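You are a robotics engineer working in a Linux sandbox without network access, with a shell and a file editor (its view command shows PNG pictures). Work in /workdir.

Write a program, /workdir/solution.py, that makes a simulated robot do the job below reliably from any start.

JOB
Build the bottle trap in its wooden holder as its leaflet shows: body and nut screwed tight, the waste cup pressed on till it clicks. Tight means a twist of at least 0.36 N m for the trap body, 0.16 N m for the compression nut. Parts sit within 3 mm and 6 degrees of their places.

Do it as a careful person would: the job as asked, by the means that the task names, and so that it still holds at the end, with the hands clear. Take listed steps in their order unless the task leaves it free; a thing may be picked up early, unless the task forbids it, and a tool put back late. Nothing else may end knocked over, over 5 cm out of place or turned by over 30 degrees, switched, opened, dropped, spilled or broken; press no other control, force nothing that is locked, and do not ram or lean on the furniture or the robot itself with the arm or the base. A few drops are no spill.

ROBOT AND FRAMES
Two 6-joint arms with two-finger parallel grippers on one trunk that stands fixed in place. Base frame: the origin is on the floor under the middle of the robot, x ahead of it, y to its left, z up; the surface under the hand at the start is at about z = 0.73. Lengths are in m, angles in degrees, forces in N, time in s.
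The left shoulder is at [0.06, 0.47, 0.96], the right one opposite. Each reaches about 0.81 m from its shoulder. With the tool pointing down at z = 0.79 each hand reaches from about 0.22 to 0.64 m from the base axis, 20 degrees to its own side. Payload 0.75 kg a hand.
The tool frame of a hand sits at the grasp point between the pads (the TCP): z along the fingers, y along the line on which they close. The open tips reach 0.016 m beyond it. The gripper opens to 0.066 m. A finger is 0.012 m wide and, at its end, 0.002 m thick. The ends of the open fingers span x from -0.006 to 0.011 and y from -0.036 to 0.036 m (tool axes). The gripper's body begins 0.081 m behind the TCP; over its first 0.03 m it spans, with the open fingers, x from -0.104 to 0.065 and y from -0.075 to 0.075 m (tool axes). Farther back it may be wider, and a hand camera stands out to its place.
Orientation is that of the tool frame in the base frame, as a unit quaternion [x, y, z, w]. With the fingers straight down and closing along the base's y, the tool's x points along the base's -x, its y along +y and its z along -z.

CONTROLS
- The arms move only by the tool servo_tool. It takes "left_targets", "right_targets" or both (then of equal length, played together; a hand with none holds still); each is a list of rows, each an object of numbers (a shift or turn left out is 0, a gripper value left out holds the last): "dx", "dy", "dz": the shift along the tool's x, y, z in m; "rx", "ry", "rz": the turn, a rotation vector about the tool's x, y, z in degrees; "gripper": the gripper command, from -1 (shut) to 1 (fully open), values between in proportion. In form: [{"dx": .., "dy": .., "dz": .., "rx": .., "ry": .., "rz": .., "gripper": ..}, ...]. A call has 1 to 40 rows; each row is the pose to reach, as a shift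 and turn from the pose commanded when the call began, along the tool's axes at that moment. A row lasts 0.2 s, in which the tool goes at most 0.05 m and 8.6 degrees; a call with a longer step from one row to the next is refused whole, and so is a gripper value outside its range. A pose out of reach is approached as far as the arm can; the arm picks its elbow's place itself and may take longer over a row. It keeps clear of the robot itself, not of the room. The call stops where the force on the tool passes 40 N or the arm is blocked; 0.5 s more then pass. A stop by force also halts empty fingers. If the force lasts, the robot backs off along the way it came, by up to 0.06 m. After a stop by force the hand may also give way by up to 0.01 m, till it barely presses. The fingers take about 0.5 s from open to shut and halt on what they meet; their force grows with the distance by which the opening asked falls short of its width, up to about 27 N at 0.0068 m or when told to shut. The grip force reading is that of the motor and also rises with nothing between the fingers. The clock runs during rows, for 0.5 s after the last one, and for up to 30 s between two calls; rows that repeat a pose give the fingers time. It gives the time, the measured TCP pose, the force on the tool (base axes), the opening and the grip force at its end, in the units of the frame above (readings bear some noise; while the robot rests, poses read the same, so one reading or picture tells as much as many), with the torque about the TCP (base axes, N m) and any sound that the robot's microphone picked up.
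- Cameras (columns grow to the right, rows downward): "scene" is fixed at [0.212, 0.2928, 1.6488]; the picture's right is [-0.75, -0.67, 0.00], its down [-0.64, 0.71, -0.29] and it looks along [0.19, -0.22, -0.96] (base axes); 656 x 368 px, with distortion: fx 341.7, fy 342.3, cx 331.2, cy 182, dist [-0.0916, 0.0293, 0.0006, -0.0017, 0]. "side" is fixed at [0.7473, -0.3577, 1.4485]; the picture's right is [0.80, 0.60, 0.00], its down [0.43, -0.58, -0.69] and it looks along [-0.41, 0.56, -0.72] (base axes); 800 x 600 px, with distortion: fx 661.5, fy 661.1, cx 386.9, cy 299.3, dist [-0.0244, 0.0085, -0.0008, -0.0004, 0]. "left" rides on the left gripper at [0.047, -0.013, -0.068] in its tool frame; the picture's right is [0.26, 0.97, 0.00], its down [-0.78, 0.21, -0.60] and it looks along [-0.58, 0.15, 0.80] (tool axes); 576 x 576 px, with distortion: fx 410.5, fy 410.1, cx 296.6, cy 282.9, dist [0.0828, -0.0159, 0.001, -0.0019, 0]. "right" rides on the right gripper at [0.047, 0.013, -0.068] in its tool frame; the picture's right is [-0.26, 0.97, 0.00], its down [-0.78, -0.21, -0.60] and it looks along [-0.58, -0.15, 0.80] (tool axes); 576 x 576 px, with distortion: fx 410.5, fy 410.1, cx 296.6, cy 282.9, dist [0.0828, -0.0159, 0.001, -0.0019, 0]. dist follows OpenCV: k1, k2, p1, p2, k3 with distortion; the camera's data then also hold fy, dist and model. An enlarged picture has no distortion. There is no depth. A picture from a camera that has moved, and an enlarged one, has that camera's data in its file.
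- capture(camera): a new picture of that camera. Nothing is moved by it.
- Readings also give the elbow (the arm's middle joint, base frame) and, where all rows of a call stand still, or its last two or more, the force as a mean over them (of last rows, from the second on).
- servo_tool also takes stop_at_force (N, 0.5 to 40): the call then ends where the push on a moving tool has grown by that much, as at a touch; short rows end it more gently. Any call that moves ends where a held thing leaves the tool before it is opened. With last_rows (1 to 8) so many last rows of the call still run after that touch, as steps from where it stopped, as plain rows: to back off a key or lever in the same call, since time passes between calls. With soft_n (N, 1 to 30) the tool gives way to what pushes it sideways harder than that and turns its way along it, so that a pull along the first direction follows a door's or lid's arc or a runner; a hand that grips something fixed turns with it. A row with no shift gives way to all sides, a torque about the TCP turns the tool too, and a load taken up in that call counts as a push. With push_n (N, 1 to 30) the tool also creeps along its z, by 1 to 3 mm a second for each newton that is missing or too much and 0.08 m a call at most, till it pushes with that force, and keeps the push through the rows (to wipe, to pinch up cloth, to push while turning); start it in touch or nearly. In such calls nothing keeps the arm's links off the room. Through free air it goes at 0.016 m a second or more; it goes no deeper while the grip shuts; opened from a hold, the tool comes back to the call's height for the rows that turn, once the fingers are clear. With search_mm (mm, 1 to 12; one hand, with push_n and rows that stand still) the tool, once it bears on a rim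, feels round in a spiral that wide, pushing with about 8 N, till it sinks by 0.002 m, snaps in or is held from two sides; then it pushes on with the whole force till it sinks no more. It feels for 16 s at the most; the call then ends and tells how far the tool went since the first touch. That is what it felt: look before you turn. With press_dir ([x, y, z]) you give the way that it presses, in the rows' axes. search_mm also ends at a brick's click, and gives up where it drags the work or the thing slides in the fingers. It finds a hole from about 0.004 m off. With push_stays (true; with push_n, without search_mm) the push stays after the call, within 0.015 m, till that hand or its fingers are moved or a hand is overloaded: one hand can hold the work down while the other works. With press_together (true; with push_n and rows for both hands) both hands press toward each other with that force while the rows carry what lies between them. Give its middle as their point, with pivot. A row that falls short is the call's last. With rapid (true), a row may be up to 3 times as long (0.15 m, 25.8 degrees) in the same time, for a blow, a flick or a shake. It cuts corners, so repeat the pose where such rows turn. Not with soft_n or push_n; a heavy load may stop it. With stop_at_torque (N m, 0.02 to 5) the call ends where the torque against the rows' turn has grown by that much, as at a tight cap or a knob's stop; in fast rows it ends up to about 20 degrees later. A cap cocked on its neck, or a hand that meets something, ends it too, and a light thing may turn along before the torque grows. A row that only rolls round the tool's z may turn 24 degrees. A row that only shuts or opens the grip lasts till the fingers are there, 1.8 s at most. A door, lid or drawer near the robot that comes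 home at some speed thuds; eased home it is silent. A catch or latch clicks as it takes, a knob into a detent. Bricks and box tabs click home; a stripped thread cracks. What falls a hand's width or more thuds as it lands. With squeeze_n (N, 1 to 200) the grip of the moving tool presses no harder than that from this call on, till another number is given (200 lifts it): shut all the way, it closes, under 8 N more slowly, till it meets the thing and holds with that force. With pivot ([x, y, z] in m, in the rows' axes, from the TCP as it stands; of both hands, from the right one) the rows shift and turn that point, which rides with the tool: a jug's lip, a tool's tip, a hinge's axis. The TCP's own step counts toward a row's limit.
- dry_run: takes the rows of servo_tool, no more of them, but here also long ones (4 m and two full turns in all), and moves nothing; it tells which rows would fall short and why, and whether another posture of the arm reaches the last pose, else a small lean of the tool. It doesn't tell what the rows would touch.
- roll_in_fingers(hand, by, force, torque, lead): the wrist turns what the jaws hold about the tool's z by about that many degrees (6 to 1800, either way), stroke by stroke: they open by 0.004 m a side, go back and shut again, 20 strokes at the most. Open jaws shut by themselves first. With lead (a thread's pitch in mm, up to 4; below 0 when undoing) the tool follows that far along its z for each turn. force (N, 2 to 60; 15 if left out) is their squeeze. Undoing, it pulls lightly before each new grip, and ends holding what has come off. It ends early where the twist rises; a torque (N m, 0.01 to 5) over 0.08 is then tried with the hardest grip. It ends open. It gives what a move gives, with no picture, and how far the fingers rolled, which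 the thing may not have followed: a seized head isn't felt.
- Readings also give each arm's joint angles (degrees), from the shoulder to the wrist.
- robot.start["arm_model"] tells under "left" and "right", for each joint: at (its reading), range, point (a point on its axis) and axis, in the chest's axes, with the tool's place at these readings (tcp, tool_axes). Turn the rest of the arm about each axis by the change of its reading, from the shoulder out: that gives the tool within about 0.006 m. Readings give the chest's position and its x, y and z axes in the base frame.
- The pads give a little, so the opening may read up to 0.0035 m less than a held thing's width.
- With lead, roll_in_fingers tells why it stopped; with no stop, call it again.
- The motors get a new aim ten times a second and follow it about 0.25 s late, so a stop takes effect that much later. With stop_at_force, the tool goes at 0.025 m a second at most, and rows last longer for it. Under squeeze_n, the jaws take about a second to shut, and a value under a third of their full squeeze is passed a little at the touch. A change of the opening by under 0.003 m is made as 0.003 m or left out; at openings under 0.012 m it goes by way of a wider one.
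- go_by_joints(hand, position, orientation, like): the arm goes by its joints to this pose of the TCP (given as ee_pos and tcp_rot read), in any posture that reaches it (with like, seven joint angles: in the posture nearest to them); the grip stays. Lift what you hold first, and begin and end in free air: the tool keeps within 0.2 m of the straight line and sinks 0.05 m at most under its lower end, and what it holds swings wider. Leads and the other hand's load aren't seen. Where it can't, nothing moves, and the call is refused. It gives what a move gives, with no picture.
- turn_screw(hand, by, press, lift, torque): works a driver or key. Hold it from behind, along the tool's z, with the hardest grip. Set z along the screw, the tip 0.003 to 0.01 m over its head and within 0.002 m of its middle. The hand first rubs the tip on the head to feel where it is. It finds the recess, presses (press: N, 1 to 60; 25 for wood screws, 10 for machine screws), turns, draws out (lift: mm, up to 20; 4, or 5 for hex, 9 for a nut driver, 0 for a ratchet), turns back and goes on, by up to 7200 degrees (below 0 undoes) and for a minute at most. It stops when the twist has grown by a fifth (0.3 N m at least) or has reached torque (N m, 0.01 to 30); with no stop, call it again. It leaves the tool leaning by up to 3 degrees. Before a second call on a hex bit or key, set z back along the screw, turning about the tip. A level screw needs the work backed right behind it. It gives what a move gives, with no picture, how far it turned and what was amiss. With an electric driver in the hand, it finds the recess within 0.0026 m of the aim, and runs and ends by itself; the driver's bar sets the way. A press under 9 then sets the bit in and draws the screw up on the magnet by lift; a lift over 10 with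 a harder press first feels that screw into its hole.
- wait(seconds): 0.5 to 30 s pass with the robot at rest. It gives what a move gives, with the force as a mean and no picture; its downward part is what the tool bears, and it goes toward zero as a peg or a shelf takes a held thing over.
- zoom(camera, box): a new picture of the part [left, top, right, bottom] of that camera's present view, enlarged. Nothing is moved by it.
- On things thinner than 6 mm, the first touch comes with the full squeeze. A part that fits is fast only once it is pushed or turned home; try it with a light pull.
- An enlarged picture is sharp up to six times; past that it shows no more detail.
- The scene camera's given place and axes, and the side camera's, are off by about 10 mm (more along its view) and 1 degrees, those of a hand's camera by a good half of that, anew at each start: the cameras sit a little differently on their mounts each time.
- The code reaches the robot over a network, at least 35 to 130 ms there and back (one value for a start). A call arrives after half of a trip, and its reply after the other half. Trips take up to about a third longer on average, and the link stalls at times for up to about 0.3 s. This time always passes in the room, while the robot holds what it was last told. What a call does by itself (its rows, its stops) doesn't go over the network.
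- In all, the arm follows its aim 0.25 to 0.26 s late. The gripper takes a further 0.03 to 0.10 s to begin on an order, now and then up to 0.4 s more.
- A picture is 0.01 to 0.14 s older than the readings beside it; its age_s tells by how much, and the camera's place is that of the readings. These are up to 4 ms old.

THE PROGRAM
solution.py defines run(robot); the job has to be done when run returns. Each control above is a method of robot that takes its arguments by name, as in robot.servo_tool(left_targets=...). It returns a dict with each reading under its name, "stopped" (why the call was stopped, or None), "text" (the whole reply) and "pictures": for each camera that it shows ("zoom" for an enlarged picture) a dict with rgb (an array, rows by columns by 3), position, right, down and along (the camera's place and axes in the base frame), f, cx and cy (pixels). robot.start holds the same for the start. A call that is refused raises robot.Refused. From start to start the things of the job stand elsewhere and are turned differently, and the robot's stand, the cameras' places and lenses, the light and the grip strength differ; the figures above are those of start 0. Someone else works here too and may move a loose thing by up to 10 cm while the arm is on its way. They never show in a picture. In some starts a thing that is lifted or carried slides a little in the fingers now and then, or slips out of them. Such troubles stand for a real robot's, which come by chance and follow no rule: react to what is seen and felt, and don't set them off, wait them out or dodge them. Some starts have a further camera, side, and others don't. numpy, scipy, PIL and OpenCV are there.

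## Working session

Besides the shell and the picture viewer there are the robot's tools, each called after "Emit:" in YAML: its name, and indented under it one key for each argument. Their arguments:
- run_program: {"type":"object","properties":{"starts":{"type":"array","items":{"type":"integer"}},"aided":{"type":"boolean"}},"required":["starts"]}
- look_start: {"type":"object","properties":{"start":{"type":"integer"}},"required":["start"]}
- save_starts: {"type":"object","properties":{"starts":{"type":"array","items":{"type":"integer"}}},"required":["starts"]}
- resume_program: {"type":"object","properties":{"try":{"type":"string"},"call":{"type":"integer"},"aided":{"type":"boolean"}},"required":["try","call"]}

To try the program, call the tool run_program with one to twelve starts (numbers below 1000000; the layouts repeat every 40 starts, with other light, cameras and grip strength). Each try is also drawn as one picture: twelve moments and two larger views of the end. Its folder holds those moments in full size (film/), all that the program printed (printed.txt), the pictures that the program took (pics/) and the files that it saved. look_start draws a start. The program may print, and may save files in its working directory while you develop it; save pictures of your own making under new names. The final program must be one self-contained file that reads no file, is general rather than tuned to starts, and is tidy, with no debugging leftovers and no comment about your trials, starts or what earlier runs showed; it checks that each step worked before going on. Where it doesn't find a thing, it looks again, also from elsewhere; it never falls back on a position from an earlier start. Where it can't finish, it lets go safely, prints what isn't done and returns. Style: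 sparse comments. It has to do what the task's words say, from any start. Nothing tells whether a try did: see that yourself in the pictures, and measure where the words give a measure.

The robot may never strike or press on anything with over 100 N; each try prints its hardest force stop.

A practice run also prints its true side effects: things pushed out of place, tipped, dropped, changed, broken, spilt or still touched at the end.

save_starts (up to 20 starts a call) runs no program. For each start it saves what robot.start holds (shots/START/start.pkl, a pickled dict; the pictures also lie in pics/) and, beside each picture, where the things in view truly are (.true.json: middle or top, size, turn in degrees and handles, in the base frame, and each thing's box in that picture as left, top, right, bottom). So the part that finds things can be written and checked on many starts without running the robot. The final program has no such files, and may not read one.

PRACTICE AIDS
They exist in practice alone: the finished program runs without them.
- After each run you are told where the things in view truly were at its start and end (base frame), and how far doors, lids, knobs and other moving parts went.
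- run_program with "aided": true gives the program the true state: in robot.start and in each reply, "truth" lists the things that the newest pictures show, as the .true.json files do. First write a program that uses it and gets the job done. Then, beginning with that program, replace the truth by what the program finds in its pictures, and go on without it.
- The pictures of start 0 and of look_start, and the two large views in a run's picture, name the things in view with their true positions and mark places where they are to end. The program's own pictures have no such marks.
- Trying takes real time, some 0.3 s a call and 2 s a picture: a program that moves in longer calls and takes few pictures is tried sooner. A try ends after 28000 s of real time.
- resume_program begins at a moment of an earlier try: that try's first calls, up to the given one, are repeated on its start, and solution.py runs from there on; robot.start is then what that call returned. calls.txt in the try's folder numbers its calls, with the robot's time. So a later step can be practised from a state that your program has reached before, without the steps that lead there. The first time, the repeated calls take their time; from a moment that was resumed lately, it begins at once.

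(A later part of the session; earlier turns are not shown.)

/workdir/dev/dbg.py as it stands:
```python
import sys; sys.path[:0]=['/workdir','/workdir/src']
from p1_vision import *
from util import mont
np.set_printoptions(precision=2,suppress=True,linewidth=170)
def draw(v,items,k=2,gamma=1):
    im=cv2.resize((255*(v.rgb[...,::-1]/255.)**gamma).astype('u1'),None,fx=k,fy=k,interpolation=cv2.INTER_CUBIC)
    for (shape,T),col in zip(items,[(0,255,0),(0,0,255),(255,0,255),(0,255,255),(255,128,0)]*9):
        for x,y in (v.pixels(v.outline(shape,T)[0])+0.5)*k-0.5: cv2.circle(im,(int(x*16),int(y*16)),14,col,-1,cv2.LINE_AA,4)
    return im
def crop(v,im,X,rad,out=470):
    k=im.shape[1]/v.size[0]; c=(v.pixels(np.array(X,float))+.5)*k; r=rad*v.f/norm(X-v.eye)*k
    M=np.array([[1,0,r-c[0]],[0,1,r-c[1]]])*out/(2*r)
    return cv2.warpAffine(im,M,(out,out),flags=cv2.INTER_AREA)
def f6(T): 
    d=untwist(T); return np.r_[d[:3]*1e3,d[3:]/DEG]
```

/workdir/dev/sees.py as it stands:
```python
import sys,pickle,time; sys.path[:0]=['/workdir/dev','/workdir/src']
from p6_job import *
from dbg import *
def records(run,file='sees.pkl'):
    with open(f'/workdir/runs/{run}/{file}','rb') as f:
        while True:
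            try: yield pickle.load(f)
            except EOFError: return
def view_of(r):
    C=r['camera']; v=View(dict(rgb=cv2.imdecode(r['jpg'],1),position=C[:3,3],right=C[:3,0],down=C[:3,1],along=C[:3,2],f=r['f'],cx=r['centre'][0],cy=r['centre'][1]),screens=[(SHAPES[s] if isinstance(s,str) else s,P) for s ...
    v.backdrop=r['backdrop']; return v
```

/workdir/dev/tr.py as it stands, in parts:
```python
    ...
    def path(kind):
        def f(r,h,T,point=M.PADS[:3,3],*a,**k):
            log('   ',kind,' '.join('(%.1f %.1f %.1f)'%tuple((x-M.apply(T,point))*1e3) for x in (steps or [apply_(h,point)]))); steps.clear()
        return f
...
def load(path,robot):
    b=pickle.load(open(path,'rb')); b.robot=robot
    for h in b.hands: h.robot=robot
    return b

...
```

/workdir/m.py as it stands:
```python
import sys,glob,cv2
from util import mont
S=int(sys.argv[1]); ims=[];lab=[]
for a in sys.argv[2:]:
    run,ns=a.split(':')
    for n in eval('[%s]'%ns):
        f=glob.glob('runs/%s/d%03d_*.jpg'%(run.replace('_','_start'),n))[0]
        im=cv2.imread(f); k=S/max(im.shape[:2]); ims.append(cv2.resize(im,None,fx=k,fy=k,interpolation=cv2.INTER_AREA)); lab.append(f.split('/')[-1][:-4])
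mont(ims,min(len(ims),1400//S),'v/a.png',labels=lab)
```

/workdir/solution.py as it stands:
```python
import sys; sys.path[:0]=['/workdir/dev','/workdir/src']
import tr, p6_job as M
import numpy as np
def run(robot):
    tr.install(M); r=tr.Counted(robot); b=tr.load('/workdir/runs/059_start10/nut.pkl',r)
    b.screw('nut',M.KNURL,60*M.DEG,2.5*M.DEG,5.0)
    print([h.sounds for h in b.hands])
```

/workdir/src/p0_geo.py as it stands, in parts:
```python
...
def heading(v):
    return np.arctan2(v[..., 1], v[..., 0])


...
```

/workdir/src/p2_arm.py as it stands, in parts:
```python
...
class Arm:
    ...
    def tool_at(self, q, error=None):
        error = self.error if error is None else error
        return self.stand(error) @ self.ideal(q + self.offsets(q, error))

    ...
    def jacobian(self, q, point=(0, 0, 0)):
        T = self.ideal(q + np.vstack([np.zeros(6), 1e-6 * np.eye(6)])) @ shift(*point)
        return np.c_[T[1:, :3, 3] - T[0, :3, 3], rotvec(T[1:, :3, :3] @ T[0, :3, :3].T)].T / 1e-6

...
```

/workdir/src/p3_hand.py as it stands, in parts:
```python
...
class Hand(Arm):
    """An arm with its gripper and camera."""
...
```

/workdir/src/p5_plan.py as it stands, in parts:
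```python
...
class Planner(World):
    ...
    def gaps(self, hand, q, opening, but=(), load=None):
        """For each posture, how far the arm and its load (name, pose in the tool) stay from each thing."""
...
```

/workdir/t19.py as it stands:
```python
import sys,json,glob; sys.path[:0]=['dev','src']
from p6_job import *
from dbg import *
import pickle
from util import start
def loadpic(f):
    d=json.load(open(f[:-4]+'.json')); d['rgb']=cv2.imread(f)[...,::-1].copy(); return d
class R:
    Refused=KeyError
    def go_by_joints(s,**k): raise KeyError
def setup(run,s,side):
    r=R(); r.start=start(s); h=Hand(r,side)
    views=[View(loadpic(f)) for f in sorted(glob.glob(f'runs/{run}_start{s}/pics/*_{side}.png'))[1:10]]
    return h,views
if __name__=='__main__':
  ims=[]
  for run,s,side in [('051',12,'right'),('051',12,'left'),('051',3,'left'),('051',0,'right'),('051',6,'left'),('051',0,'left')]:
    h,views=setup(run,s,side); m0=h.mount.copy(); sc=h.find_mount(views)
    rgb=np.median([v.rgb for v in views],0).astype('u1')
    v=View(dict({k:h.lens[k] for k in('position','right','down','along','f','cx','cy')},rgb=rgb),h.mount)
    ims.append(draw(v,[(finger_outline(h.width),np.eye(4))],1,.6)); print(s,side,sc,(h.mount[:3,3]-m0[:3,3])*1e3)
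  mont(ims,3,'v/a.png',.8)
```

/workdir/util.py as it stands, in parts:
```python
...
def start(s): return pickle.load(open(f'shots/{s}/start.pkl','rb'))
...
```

```bash
cd /workdir; cat > t33.py <<'E'
import sys; sys.path[:0]=['dev','src']
from t19 import *
from sees import records
np.set_printoptions(precision=2,suppress=True,linewidth=170)
r=R(); r.start=start(10); h=Hand(r,'left')
for m in records('060_start10','moves.pkl'):
    if 'wind' in m['by']: print('%.2f'%(h.jacobian(m['q'])[:,5]@np.r_[m['F'],m['Tq']]),m['F'],m['q']/DEG,(m['aims'][-1]-m['q'])/DEG,m['w'])
E
python t33.py; awk '/checkpoint bowl call/,/checkpoint bowl seal call/' runs/059_start10/log.txt | cut -c1-190 | head -14;  python - <<'E'
import sys; sys.path[:0]=['dev','src']
import tr,p6_job as M,numpy as np
for c in ('cal','bowl','bowl seal','body','tube','tube seal'):
    b=tr.load('runs/059_start10/%s.pkl'%c,None); T=b.things['seal rest']; print(c,T[:3,3]*1e3,M.heading(T[:3,0])/M.DEG)
E
```

```text
0.55 [14.4, -23.3, 0.2] [ 55.34  45.    55.7  -10.84  63.17  46.3 ] [-0.06 -2.82  0.02 -0.18 -0.57 -1.78] 0.0513
0.84 [9.0, -15.8, 0.1] [ 54.99  44.49  56.65 -10.2   62.17  45.23] [ 0.04 -2.8  -0.   -0.1  -0.63 -3.53] 0.0513
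0.90 [10.7, -18.5, -0.4] [54.65 43.96 57.58 -9.06 61.09 42.21] [ 0.12 -2.71 -0.07 -0.47 -0.56 -3.38] 0.0517
0.81 [13.0, -18.4, 0.3] [54.66 43.57 58.38 -8.72 60.18 39.55] [ 0.11 -2.73 -0.09  0.02 -0.58 -3.64] 0.052
0.87 [11.1, -18.8, 1.0] [54.37 43.22 59.01 -7.65 59.42 36.28] [-0.15 -2.75 -0.01 -0.19 -0.69 -3.36] 0.0524
0.76 [8.8, -17.8, 1.9] [54.14 43.04 59.31 -6.84 58.97 33.19] [-0.2  -2.91  0.34 -0.08 -1.03 -3.3 ] 0.0524
0.33 [8.9, -15.2, 0.9] [53.89 42.59 60.1  -5.97 58.12 28.22] [-0.25 -2.77  0.12  0.02 -0.9  -1.41] 0.0517
0.35 [11.1, -16.6, 0.9] [53.46 42.39 60.41 -4.78 57.49 25.26] [-0.12 -2.84  0.32 -0.18 -0.92 -1.57] 0.0513
0.40 [11.3, -16.9, 1.0] [53.18 41.88 61.41 -3.98 56.27 22.31] [-0.14 -2.56 -0.23  0.07 -0.27 -1.8 ] 0.051
0.47 [-7.1, 8.4, 7.2] [52.96 41.88 61.49 -3.29 55.99 19.73] [-0.23 -0.23  0.07  0.47 -0.48 -2.43] 0.0507
0.54 [7.5, -11.1, 12.7] [52.56 41.61 62.02 -2.17 55.08 16.64] [-0.15 -0.11 -0.14  0.45  0.02 -2.58] 0.0507
-0.07 [3.3, -2.7, 8.1] [52.12 41.56 62.02 -0.83 55.32 10.88] [-0.03 -0.21  0.11  0.25 -0.04 -0.09] 0.0479
-0.10 [-0.4, 1.9, 7.0] [51.77 41.55 62.08  0.11 54.98  7.72] [-0.01 -0.3   0.23  0.47 -0.45 -0.22] 0.0473
-0.02 [6.5, -7.2, 10.0] [51.43 41.55 62.1   1.09 54.7   4.69] [ 0.01 -0.38  0.33  0.65 -0.32 -0.5 ] 0.0466
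-0.03 [11.8, -11.9, 11.2] [50.88 41.51 62.22  2.56 54.39  1.35] [ 0.23 -0.34  0.27  0.36 -0.09 -0.48] 0.0459
0.05 [5.4, -4.6, 9.1] [50.67 41.4  62.38  3.48 54.39 -1.88] [ 0.43 -0.27  0.1   0.62  0.43 -0.57] 0.0456
checkpoint bowl call 128
survey missing set() t=267 c=142
take bowl seal right w 4 lean 10 [-60.7  47.2  75.5   0.5  48.6  -5.2] t=267 c=142
  see spot bowl seal d [-0.1 -0.1  0.7  0.   0.3 -0. ] at [300.9  29.7 744.7] lean 0.2 0.89 549 sh 0.92 #6 tone -0.50 -0.21
  see spot bowl seal d [ 0.1  0.   0.5 -0.   0.1 -0. ] at [301.   29.8 745.2] lean 0.1 0.87 512 sh 0.77 #7 tone -0.66 -0.22
    settle (-1.0 -0.3 -0.9)
    lower (-0.1 0.2 -0.4)
    settle (-0.1 0.2 0.4)
    grip 0.0 -> 2.4 30N
  see check_load bowl seal d [-0.5 -0.3  1.6  1.2  6.3  0.4] at [301.1  29.9 793. ] lean 6.3 0.88 407 sh 0.62 #8 tone -0.77 -0.23
   load w 2.4 [ 4.8 27.4 16.6] yaw 0.5
insert bowl seal t=297 c=156
  see check_load bowl seal d [ 0.1  0.  -0.6 -0.6 -0.9 -0. ] at [437.   -0.6 821.3] lean 1.2 0.88 416 sh 0.63 #9 tone -0.71 -0.25
   load w 2.4 [ 4.8 27.4 17.2] yaw 9.9
cal [288.5  -3.1 730. ] -20.45363728486428
bowl [288.5  -3.1 730.1] -20.45102186833514
bowl seal [288.5  -3.  730.1] -20.449752690695632
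body [262.   -3.  730.1] -4.842199214376356
tube [262.   -3.  730.1] -4.8555118240677535
tube seal [262.   -3.  730.2] -4.855506430810778
```

```bash
cd /workdir; python m.py 460 059_10:6,7,8,9,10; cat > t34.py <<'E'
import sys; sys.path[:0]=['dev','src']
from t19 import *
from sees import records
import tr
np.set_printoptions(precision=1,suppress=True,linewidth=170)
b=tr.load('runs/059_start10/bowl seal.pkl',None); H={h.side:h for h in b.hands}; on=False
for m in records('059_start10','moves.pkl'):
    h=H[m['side']]
    if m['load']=='bowl seal' or (on and on<12):
        on=1 if m['load'] else on+1
        if m['by'][1] in('go',) or m['by'][2] in('pick','release'):
            g=b.gaps(h,m['aims'],m['w']); k=min(g,key=lambda n:g[n].min())
            print(m['side'],m['by'],len(m['aims']),k,'%.0f'%(g[k].min()*1e3),'rest %.0f'%(g['seal rest'].min()*1e3),h.tool_at(m['q'])[:3,3]*1e3,m['F'])
E
python t34.py
```

```text
right ['follow', 'line', 'pick', 'carry'] 9 seal rest 26 rest 26 [325.3  16.6 809.8] [-1.2, -2.9, -7.0]
right ['relax', 'check_load', 'pick', 'carry'] 2 platform 53 rest 65 [325.7  17.6 810.2] [6.7, 12.2, -0.5]
right ['follow', 'go', 'insert', 'carry'] 14 bowl 31 rest 56 [461.   -8.6 843.2] [3.9, 4.6, 4.9]
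right ['relax', 'grip', 'release', 'carry'] 2 bowl 23 rest 954 [460.6  -7.9 819.8] [3.6, 3.8, -1.9]
right ['follow', 'line', 'release', 'carry'] 9 bowl 31 rest 954 [460.4  -8.  866.2] [2.6, 0.9, -7.1]
right ['follow', 'go', 'watch', 'inspect'] 5 table 148 rest 954 [422.2 -23.8 874. ] [18.1, 19.7, -2.0]
right ['follow', 'go', 'park', 'locate'] 27 table 148 rest 954 [ 199.3 -655.5 1051.9] [7.2, -9.1, 2.8]
left ['follow', 'go', 'take', 'pick'] 25 leaflet 26 rest 954 [592.1 200.1 801.1] [-19.5, 6.2, 5.1]
left ['relax', 'take', 'pick', 'carry'] 2 leaflet 28 rest 954 [592.9 200.2 801.9] [-3.1, -0.3, -1.1]
left ['relax', 'take', 'pick', 'carry'] 2 body 4 rest 954 [589.1 179.4 779.6] [-1.3, -0.8, -1.9]
```

View /workdir/v/a.png

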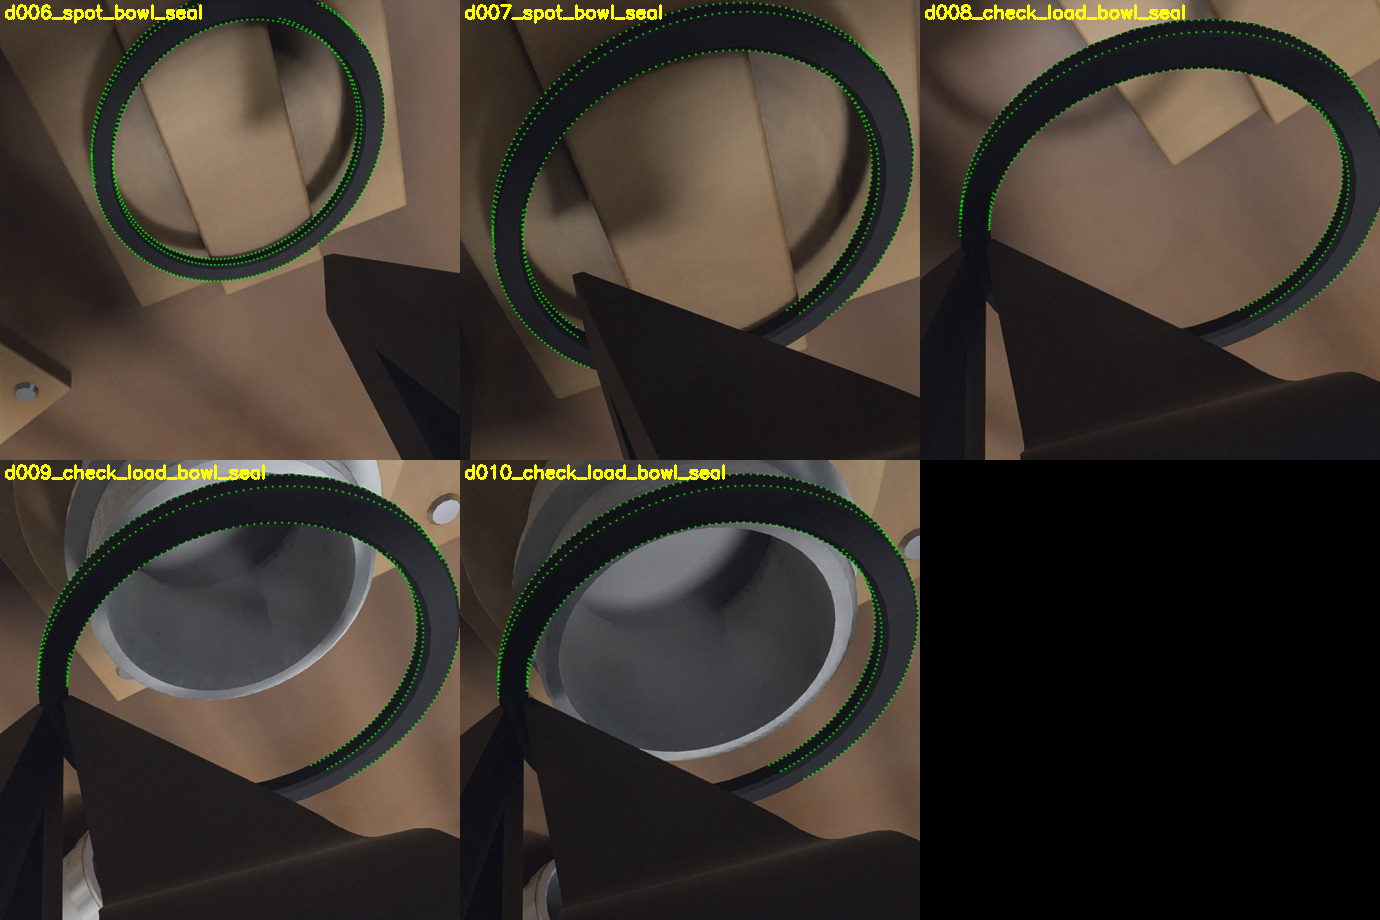

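```bash
cd /workdir && ls && wc -l src/*.py && cat build.py && cat dev/full.py && cat src/p0_geo.py
```

```text
L.sh
R.sh
__pycache__
build.py
dev
e.py
m.py
pics
rect.py
runs
shots
solution.py
src
src_049
start0
summ.py
t.py
t10.py
t11.py
t12.py
t13.py
t14.py
t15.py
t16.py
t17.py
t18.py
t19.py
t2.py
t20.py
t21.py
t22.py
t23.py
t24.py
t25.py
t26.py
t27.py
t28.py
t29.py
t2b.py
t3.py
t30.py
t31.py
t32.py
t33.py
t34.py
t4.py
t5.py
t6.py
t7.py
t8.py
t9.py
util.py
v
   94 src/p0_geo.py
  361 src/p1_vision.py
  190 src/p2_arm.py
  127 src/p3_hand.py
  223 src/p4_survey.py
  278 src/p5_plan.py
  428 src/p6_job.py
 1701 total
import re,glob,sys
out=[]
for f in sorted(glob.glob('/workdir/src/p[0-9]_*.py')):
    s=re.sub(r'^from p\d_\w+ import \*\n','',open(f).read(),flags=re.M).strip('\n')
    out.append(s)
open(sys.argv[1] if len(sys.argv)>1 else '/workdir/solution.py','w').write('\n\n\n'.join(out)+'\n')
import sys; sys.path[:0]=['/workdir/dev','/workdir/src']
import tr, p6_job as M
def run(robot):
    tr.install(M); M.run(tr.Counted(robot))
from collections import namedtuple
from contextlib import contextmanager, suppress
from functools import cached_property
from itertools import islice, product

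import cv2
import numpy as np
from numpy.linalg import inv, norm
from scipy.optimize import least_squares
from scipy.spatial import ConvexHull
from scipy.spatial.transform import Rotation

MM = 1e-3
DEG = np.pi / 180
UP = np.array([0.0, 0.0, 1.0])
TABLE = 0.73


class Trouble(Exception):
    """A step did not work out."""


# ---------------------------------------------------------------- geometry

def pose(R=np.eye(3), p=(0, 0, 0)):
    T = np.eye(4)
    T[:3, :3], T[:3, 3] = R, p
    return T


def shift(x=0.0, y=0.0, z=0.0):
    return pose(p=(x, y, z))


def spin(axis, angle):
    """Turns about a coordinate axis, for any array of angles."""
    c, s = np.cos(angle), np.sin(angle)
    i, j = (axis + 1) % 3, (axis + 2) % 3
    T = np.zeros(np.shape(angle) + (4, 4))
    T[..., axis, axis] = T[..., 3, 3] = 1
    T[..., i, i] = T[..., j, j] = c
    T[..., j, i], T[..., i, j] = s, -s
    return T


def rot(v):
    return Rotation.from_rotvec(v).as_matrix()


def rotvec(R):
    return Rotation.from_matrix(R).as_rotvec()


def twist(d):
    return pose(rot(d[3:]), d[:3])


def untwist(T):
    return np.concatenate([T[..., :3, 3], rotvec(T[..., :3, :3])], -1)


def apply(T, P):
    return np.asarray(P) @ np.swapaxes(T[..., :3, :3], -1, -2) + (T[..., None, :3, 3] if T.ndim > 2 else T[:3, 3])


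def unit(v):
    return v / (norm(v, axis=-1, keepdims=True) + 1e-12)


def wrap(angle, period=2 * np.pi):
    return (angle + period / 2) % period - period / 2


def heading(v):
    return np.arctan2(v[..., 1], v[..., 0])


def lean_of(T):
    return np.arccos(np.clip(T[..., 2, 2], -1, 1))


def align(a, b):
    """The shortest turn that takes direction a to direction b."""
    c = np.cross(a, b)
    return rot(unit(c) * np.arctan2(norm(c), a @ b))


def between(A, B, t):
    return pose(rot(t * rotvec(B[:3, :3] @ A[:3, :3].T)) @ A[:3, :3], A[:3, 3] + t * (B[:3, 3] - A[:3, 3]))


def pointing(azimuth, lean, roll):
    """Tool axes: fingers leaning from straight down toward an azimuth, then rolled."""
    return spin(2, azimuth) @ spin(1, np.pi - lean) @ spin(2, roll)
```

```bash
cd /workdir && cat src/p1_vision.py
```

```text
from p0_geo import *


# ------------------------------------------------------------------ shapes
# Sizes are given in mm. A shape is a list of solids; each yields edge points and blocks rays.

def along(segments, step):
    points, tangents = [np.zeros((0, 3))], [np.zeros((0, 3))]
    for p, q in segments:
        count = max(1, int(norm(q - p) / step))
        points.append(p + (np.arange(count)[:, None] + 0.5) / count * (q - p))
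        tangents.append(np.tile(unit(q - p), (count, 1)))
    return np.vstack(points), np.vstack(tangents)


class Lathe:
    """A turned solid: its (r, z) outline and the rings of it that show as edges."""

    CELL = 0.2 * MM

    def __init__(self, outline, rings):
        self.outline, self.rings = np.array(outline) * MM, np.array(rings) * MM
        self.radius, self.top = self.outline.max(0)
        self.bottom = self.outline[:, 1].min()
        cells = (self.outline - [0, self.bottom - MM]) / self.CELL
        section = np.zeros((int(cells[:, 1].max()) + 6, int(cells[:, 0].max()) + 6), np.uint8)
        cv2.fillPoly(section, [np.round(cells * 16).astype(np.int32)], 1, shift=4)
        self.section = cv2.erode(section, np.ones((5, 5), np.uint8)).astype(bool)
        self.hull = ConvexHull(np.vstack([self.outline, self.outline * [-1, 1]])).equations

    def edges(self, eye, step):
        sides = []
        for (r0, z0), (r1, z1) in zip(self.outline[:-1], self.outline[1:]):
            if z1 - z0 > 2.5 * MM and r0 > 0:
                cosine = (r0 + (r1 - r0) / (z1 - z0) * (eye[2] - z0)) / (norm(eye[:2]) + 1e-9)
                if abs(cosine) < 1:
                    for a in heading(eye) + np.array([-1, 1]) * np.arccos(cosine):
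                        out = np.array([np.cos(a), np.sin(a), 0])
                        sides.append((r0 * out + z0 * UP, r1 * out + z1 * UP))
        points, tangents = ([part] for part in along(sides, step))
        for r, z in self.rings:
            a = np.linspace(0, 2 * np.pi, max(12, int(2 * np.pi * r / step)), endpoint=False)
            points.append(np.c_[r * np.cos(a), r * np.sin(a), 0 * a + z])
            tangents.append(np.c_[-np.sin(a), np.cos(a), 0 * a])
        return np.vstack(points), np.vstack(tangents)

    def blocks(self, P, eye):
        ray, size = unit(eye - P), np.hypot(self.radius, (self.top - self.bottom) / 2)
        to_middle = (self.top + self.bottom) / 2 * UP - P
        closest = (to_middle * ray).sum(1)
        near = norm(to_middle - closest[:, None] * ray, axis=1) < size
        t = np.maximum(closest[near] - size, 0)[:, None] + np.arange(0, 2 * size, 0.8 * MM)
        X = P[near, None] + ray[near, None] * t[..., None]
        row = np.clip(((X[..., 2] - self.bottom + MM) / self.CELL + 0.5).astype(int), 0, len(self.section) - 1)
        column = (np.hypot(X[..., 0], X[..., 1]) / self.CELL + 0.5).astype(int)
        near[near] = self.section[row, np.minimum(column, self.section.shape[1] - 1)].any(1)
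        return near

    def gap(self, P):
        return (np.c_[np.hypot(P[:, 0], P[:, 1]), P[:, 2]] @ self.hull[:, :2].T + self.hull[:, 2]).max(1)

    def corners(self):
        a = np.arange(16) * np.pi / 8
        return np.vstack([np.c_[r * np.cos(a), r * np.sin(a), 0 * a + z] for r, z in self.outline])


class Block:
    """The convex solid round some points (or none), with straight edges."""

    def __init__(self, points, segments=()):
        self.points, self.segments = np.reshape(points, (-1, 3)) * MM, np.array(segments) * MM
        self.faces = np.unique(ConvexHull(self.points).equations.round(7) if len(points) else [[0, 0, 0, 1.0]], axis=0)

    def edges(self, eye, step):
        return along(self.segments, step)

    def blocks(self, P, eye):
        a, b = (X @ self.faces[:, :3].T + self.faces[:, 3] + 0.3 * MM for X in (P, eye))
        t = a / (a - b + 1e-12)
        return ~((a > 0) & (b > 0)).any(1) & (np.where(a > 0, t, 0).max(1) < np.where(b > 0, t, 1).min(1))

    def gap(self, P):
        return (P @ self.faces[:, :3].T + self.faces[:, 3]).max(1)

    def corners(self):
        return self.points


class Moved:
    """A solid in another place."""

    def __init__(self, solid, frame):
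        self.solid, self.frame, self.back = solid, frame, inv(frame)

    def edges(self, eye, step):
        P, D = self.solid.edges(apply(self.back, eye), step)
        return apply(self.frame, P), D @ self.frame[:3, :3].T

    def blocks(self, P, eye):
        return self.solid.blocks(apply(self.back, P), apply(self.back, eye))

    def gap(self, P):
        return self.solid.gap(apply(self.back, P))

    def corners(self):
        return apply(self.frame, self.solid.corners())


def prism(polygon, bottom, top, shown='t', solid=True):
    """shown: edges at the (t)op, at the (b)ottom and (v)ertical ones."""
    low, high = (np.c_[polygon, np.full(len(polygon), z)] for z in (bottom, top))
    edges = {'t': zip(high, np.roll(high, 1, 0)), 'b': zip(low, np.roll(low, 1, 0)), 'v': zip(low, high)}
    return Block(np.vstack([low, high]) if solid else [], [edge for kind in shown for edge in edges[kind]])


def hexagon(radius):
    a = np.arange(6) * np.pi / 3
    return radius * np.c_[np.cos(a), np.sin(a)]


def oblong(x, y):
    return [(x, -y), (x, y), (-x, y), (-x, -y)]


def ring(inner, outer, height):
    outline = [(inner, 0.8), (inner + 0.8, 0), (outer - 0.5, 0), (outer, 0.5), (outer, height - 0.5),
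               (outer - 0.5, height), (inner + 0.8, height), (inner, height - 0.8)]
    return [Lathe(outline, [outline[k] for k in (0, 3, 4, 7)])]


def disc(radius, bottom, top):
    return Lathe([(0, bottom), (radius, bottom), (radius, top), (0, top)], [(radius, top)])


def finger_outline(width):
    segments = []
    for side in (-1, 1):
        y = width / MM / 2 - 0.2
        segments += [((-1.5, side * (y + 0.1), 15.1), (-13.3, side * (y + 3.36), -17.3)),
                     ((-0.5, side * y, 16), (7.8, side * y, 16)),
                     ((8.7, side * (y + 2.3), 15.1), (13.1, side * (y + 12.2), -7.3))]
    return [Block([], segments)]


def finger_solids(width):
    """The fingers with some margin, for what they hide."""
    y = width / MM / 2
    return [Block([(x, side * (y + out), z) for z, xs, outs in ((18, (-2.5, 10), (-1.2, 3)), (-42, (-24, 22), (4, 32)))
                   for x in xs for out in outs]) for side in (-1, 1)]


OUTLET = shift(z=40 * MM) @ spin(1, np.pi / 2)
SHAPES = {
    'holder': [prism(oblong(54.95, 54.95), 0, 8), prism(hexagon(23.74), 10, 24, solid=False),
               Lathe([(0, 8), (41.8, 8), (41.8, 24), (0, 24)], [(41.8, 8), (41.8, 24)])]
    + [Moved(disc(3.6, 8, 8.5), shift(x * MM, y * MM)) for x, y in oblong(45, 45)],
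    'bowl': [Lathe([(0, 20.7), (27.15, 20.7), (27.15, 39.9), (29.1, 39.9), (29.1, 43.9), (24.5, 43.9), (24.5, 59),
                    (23.4, 60), (21, 60), (21, 22), (0, 22)],
                   [(27.15, 20.7), (29.1, 39.9), (29.1, 43.9), (24.5, 43.9), (24.5, 59), (23.4, 60), (21, 60), (21, 22)]),
             prism(hexagon(23.2), 0, 20.7, 'bv')],
    'bowl seal': ring(25.2, 29.5, 4),
    'body': [Lathe([(26.1, 0), (29, 0), (29.6, 1), (29.6, 14), (29.3, 14), (29.3, 60), (26.2, 64.9), (20.9, 64.9),
                    (20.9, 79), (20, 80), (17.8, 80), (16.8, 79), (16.8, 60), (26.1, 60)],
                   [(26.1, 0), (29.1, 0.1), (29.6, 14), (29.3, 60), (26.2, 64.9), (20.8, 64.9), (20, 80), (17.8, 80),
                    (16.8, 79)]),
             Moved(Lathe([(15, 27), (17.55, 27), (17.55, 51.1), (17, 52.1), (15, 52.1)], [(17, 52.1), (15, 52.1)]),
                   OUTLET)],
    'tube': [Lathe([(12.9, 0), (16, 0), (16, 65.4), (19.9, 65.4), (19.9, 67.8), (16, 67.8), (16, 104), (15.2, 105),
                    (12.9, 105)],
                   [(15.9, 0.3), (16.1, 65.3), (19.8, 65.3), (19.9, 67.6), (16, 68), (16, 104), (15.2, 105), (12.9, 105)])],
    'tube seal': ring(16.4, 20.5, 6),
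    'nut': [Lathe([(22.4, 0), (26.6, 0), (26.6, 23.3), (26.1, 24), (17.3, 24), (16.7, 23.4), (16.7, 20.7), (22.4, 20.7)],
                  [(22.4, 0), (26.6, 0), (26.6, 20.2), (26.2, 23.7), (17.3, 24), (16.7, 23.4), (16.7, 20.7)])],
    'cup': [Lathe([(16, 0), (19.5, 0), (19.5, 15), (27.9, 21), (27.9, 36), (30, 37), (30, 39), (25.9, 39), (24.9, 38),
                   (24.9, 23), (12, 19), (16, 17)], [(19.5, 0), (27.9, 21), (30, 39), (25.9, 39), (24.9, 38), (24.9, 23)])],
    'strainer': [Lathe([(0, 0), (23.5, 2.5), (23.5, 8.65), (2.9, 8.65), (2.9, 19.1), (6.85, 19.1), (6.85, 27.8),
                        (5.5, 28.8), (0, 28.8)], [(23.5, 2.5), (23.5, 8.65), (6.85, 19.1), (5.5, 28.8)])],
    'seal rest': [prism(oblong(35, 70), 0, 6), prism(oblong(12, 70), 6, 14)],
    'tube stand': [prism(oblong(30, 30), 0, 10), disc(11.5, 10, 34)],
    'soap tank': [Lathe([(0, 0), (23.5, 0), (23.5, 36), (20, 40), (13.3, 40), (13.3, 46), (9.5, 46), (9.5, 41),
                         (0, 41)], [(23.5, 36), (13.3, 46), (9.5, 46)])],
    'drip dish': [Lathe([(0, 0), (37, 0), (37, 16), (31, 16), (31, 4), (0, 4)], [(37, 16), (31, 16), (31, 4)])],
    'bristle head': [disc(28, 0, 28), disc(11.5, 28, 39)],
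    'tank cap': [disc(13.5, 0, 18)],
    'leaflet': [Block([(x, y, z) for x, z in ((0, 0), (193, 0), (96.5, 265)) for y in (-212, 212)])],
}
CORNERS = {name: np.vstack([solid.corners() for solid in shape]) for name, shape in SHAPES.items()}
MIDDLE = {name: (P.min(0) + P.max(0)) / 2 for name, P in CORNERS.items()}
RADIUS = {name: norm(P - MIDDLE[name], axis=1).max() for name, P in CORNERS.items()}


# ------------------------------------------------------------------ vision

class View:
    """An undistorted picture, its camera's pose, and the things (shape, pose) that may hide others in it."""

    def __init__(self, picture, camera=None, screens=()):
        given = Rotation.from_matrix(np.c_[picture['right'], picture['down'], picture['along']]).as_matrix()
        self.given = pose(given, picture['position'])
        self.camera = self.given if camera is None else camera
        self.screens = list(screens)
        self.f, self.centre, rgb = float(picture['f']), np.array([picture['cx'], picture['cy']]), picture['rgb']
        self.size = np.array(rgb.shape[1::-1])
        self.valid = picture.get('valid', np.ones(rgb.shape[:2], np.uint8))
        if 'dist' in picture:
            lens, plain = (np.array([[self.f, 0, self.centre[0]], [0, fy, self.centre[1]], [0, 0, 1]])
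                           for fy in (picture['fy'], self.f))
            maps = cv2.initUndistortRectifyMap(lens, np.array(picture['dist'], float), None, plain,
                                               rgb.shape[1::-1], cv2.CV_32FC1)
            rgb = cv2.remap(rgb, *maps, cv2.INTER_CUBIC, borderMode=cv2.BORDER_REPLICATE)
            self.valid = cv2.remap(self.valid, *maps, cv2.INTER_NEAREST)
        self.valid = cv2.erode(self.valid, np.ones((7, 7), np.uint8), borderValue=0)
        self.rgb = rgb
        r, g, b = np.moveaxis(np.log(cv2.GaussianBlur(rgb.astype(np.float32), (0, 0), 0.8) + 25), 2, 0)
        self.tones = np.dstack([(r + g + b) / 3, r - b, g - (r + b) / 2])

    @property
    def eye(self):
        return self.camera[:3, 3]

    def shrunk(self, f):
        """The same view with a focal length of f pixels at the most."""
        size = np.round(self.size * min(1, f / self.f)).astype(int)
        scale, (right, down, along) = size[0] / self.size[0], self.camera[:3, :3].T
        rgb, valid = (cv2.resize(image, tuple(size.tolist()), interpolation=cv2.INTER_AREA) for image in (self.rgb, self.valid))
        cx, cy = (self.centre + 0.5) * scale - 0.5
        view = View(dict(rgb=rgb, valid=valid, position=self.eye, right=right, down=down, along=along, f=self.f * scale,
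                         cx=cx, cy=cy), screens=self.screens)
        view.backdrop = self.backdrop
        return view

    @cached_property
    def ridges(self):
        """For each of twelve directions, a blurred map of the edges that run that way."""
        tones = cv2.GaussianBlur(self.tones, (0, 0), 0.9)
        gx, gy = cv2.Sobel(tones, -1, 1, 0) / 8, cv2.Sobel(tones, -1, 0, 1) / 8
        xx, xy, yy = (gx * gx).sum(2), (gx * gy).sum(2), (gy * gy).sum(2)
        maps = []
        for c, s in np.float32([np.cos(np.arange(12) * np.pi / 12), np.sin(np.arange(12) * np.pi / 12)]).T:
            across = xx * s * s - 2 * xy * s * c + yy * c * c
            edge = self.valid * across / (across + 12 * (xx + yy - across) + 0.015 ** 2)
            maps.append(cv2.GaussianBlur(cv2.dilate(edge, np.ones((3, 3))), (0, 0), 1.5))
        return np.array(maps)

    @cached_property
    def backdrop(self):
        return np.median(self.tones[::4, ::4][self.valid[::4, ::4] > 0], 0)

    def directions(self, P, D):
        return np.round(heading(self.pixels(P + 1e-4 * D) - self.pixels(P)) / np.pi * 12).astype(int) % 12

    def pixels(self, P):
        X = apply(inv(self.camera), P)
        return X[..., :2] / np.maximum(X[..., 2:], 1e-3) * self.f + self.centre

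    def rays(self, pixels):
        uv = (np.asarray(pixels) - self.centre) / self.f
        return unit(np.concatenate([uv, np.ones_like(uv[..., :1])], -1)) @ self.camera[:3, :3].T

    def shows(self, P):
        u = np.clip(self.pixels(P), 0, self.size - 1).astype(int)
        return self.valid[u[..., 1], u[..., 0]] > 0

    def open_to(self, P, things):
        seen = np.ones(len(P), bool)
        for shape, place in things:
            back = inv(place)
            for solid in shape:
                seen[seen] = ~solid.blocks(apply(back, P[seen]), apply(back, self.eye))
        return seen

    def outline(self, shape, T, spacing=5):
        """Points and tangents of the edges of a thing that this view shows, and their share of those facing it."""
        eye = apply(inv(T), self.eye)
        step = max(spacing * norm(eye) / self.f, 0.8 * MM)
        P, D = (np.vstack(column) for column in zip(*(solid.edges(eye, step) for solid in shape)))
        P, D = apply(T, P), D @ T[:3, :3].T
        facing = self.open_to(P, [(shape, T)])
        seen = facing & self.shows(P)
        seen[seen] = self.open_to(P[seen], self.screens)
        return P[seen], D[seen], seen.sum() / max(facing.sum(), 1)

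    def scan(self, P, D, reach):
        """Looks across each edge point: the pixel shift per metre, the offsets of edges found, and their strengths."""
        u = self.pixels(P)
        tangent = unit(self.pixels(P + 1e-4 * D) - u)
        normal = np.c_[-tangent[:, 1], tangent[:, 0]]
        steps = np.arange(-reach - 1, reach + 1.01, 0.5)
        profile = 0
        for aside in (-2, 0, 2):
            at = (u[:, None] + normal[:, None] * steps[:, None] + aside * tangent[:, None]).astype(np.float32)
            profile += cv2.remap(self.tones, at[..., 0], at[..., 1], cv2.INTER_CUBIC, borderMode=cv2.BORDER_REPLICATE)
        slope = norm(profile[:, 2:] - profile[:, :-2], axis=2) / 3
        a, b, c = slope[:, :-2], slope[:, 1:-1], slope[:, 2:]
        peak = (b > a) & (b >= c)
        offsets = steps[2:-2] + np.where(peak, 0.25 * (a - c) / np.minimum(a - 2 * b + c, -1e-9), 0)
        X = apply(inv(self.camera), P)
        gain = np.c_[normal, -(normal * X[:, :2]).sum(1) / X[:, 2]] * self.f / X[:, 2:] @ self.camera[:3, :3].T
        return gain, offsets, peak * b ** 2 / (b ** 2 + 0.02 ** 2)


Fit = namedtuple('Fit', 'pose score count share information')


def fit(views, shape, T, spread, reaches=(12, 5, 3), prior=None):
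    """Moves a shape onto the edges in the views. spread: how unsure its pose is, as a twist in its own axes."""
    prior, stiffness = T if prior is None else prior, np.diag(np.array(spread, float) ** -2)
    for reach in reaches:
        rows = []
        for view in views:
            P, D, share = view.outline(shape, T)
            if len(P):
                gain, offsets, strength = view.scan(P, D, reach)
                gain = gain @ T[:3, :3]
                rows.append((np.c_[gain, np.cross(apply(inv(T), P), gain)], offsets, strength))
        if not rows:
            return Fit(T, 0.0, 0, 0.0, np.zeros((6, 6)))
        J, offsets, strength = (np.vstack(column) for column in zip(*rows))
        so_far, d = untwist(inv(prior) @ T), np.zeros(6)
        for blur in np.geomspace(reach / 2, max(0.6, reach / 6), 8):
            gaps = offsets - (J @ d)[:, None]
            votes = strength * np.exp(-0.5 * (gaps / blur) ** 2)
            total = votes.sum(1)
            weighted = J.T * (0.3 * total / (total + 0.2) / blur ** 2)
            pull = weighted @ ((votes * gaps).sum(1) / (total + 1e-12))
            d += np.linalg.solve(weighted @ J + stiffness, pull - stiffness @ (so_far + d))
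        T = T @ twist(d)
    leeway = np.maximum(1, 0.15 * MM * norm(J[:, :3], axis=1))[:, None]
    hits = (strength * np.exp(-0.5 * ((offsets - (J @ d)[:, None]) / leeway) ** 2)).max(1)
    return Fit(T, hits.mean(), len(hits), share, weighted @ J)


def peaks(votes, count, apart):
    votes = votes.copy()
    for _ in range(count):
        y, x = np.unravel_index(votes.argmax(), votes.shape)
        cv2.circle(votes, (int(x), int(y)), apart, 0, -1)
        yield x, y


def slide(view, shape, T, radius, count=1):
    """The best matches of a shape's outline within so many pixels, as sight lines through its middle."""
    P, D, _ = view.outline(shape, T, 6)
    if len(P) < 8:
        return T[:3, 3], []
    ridges = np.pad(view.ridges, [(0, 0), (radius, radius), (radius, radius)])
    votes = np.zeros((2 * radius + 1, 2 * radius + 1), np.float32)
    for k, (x, y) in zip(view.directions(P, D), np.round(view.pixels(P)).astype(int)):
        votes += ridges[k, y:y + 2 * radius + 1, x:x + 2 * radius + 1]
    middle = P.mean(0)
    return middle, [view.rays(view.pixels(middle) + [x - radius, y - radius]) for x, y in peaks(votes, count, 8)]


def search(view, shape, T, spread, span, level=False, count=3):
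    """Fits a shape that may be up to span away from T, sideways in the view or else on its level."""
    radius = int(span * view.f / norm(T[:3, 3] - view.eye)) + 2
    middle, rays = slide(view, shape, T, radius, count)
    sight, starts = middle - view.eye, [T]
    for ray in rays:
        starts.append(shift(*ray * (sight[2] / ray[2] if level else norm(sight)) - sight) @ T)
    return max((fit([view], shape, S, spread) for S in starts), key=lambda found: found.score)
```

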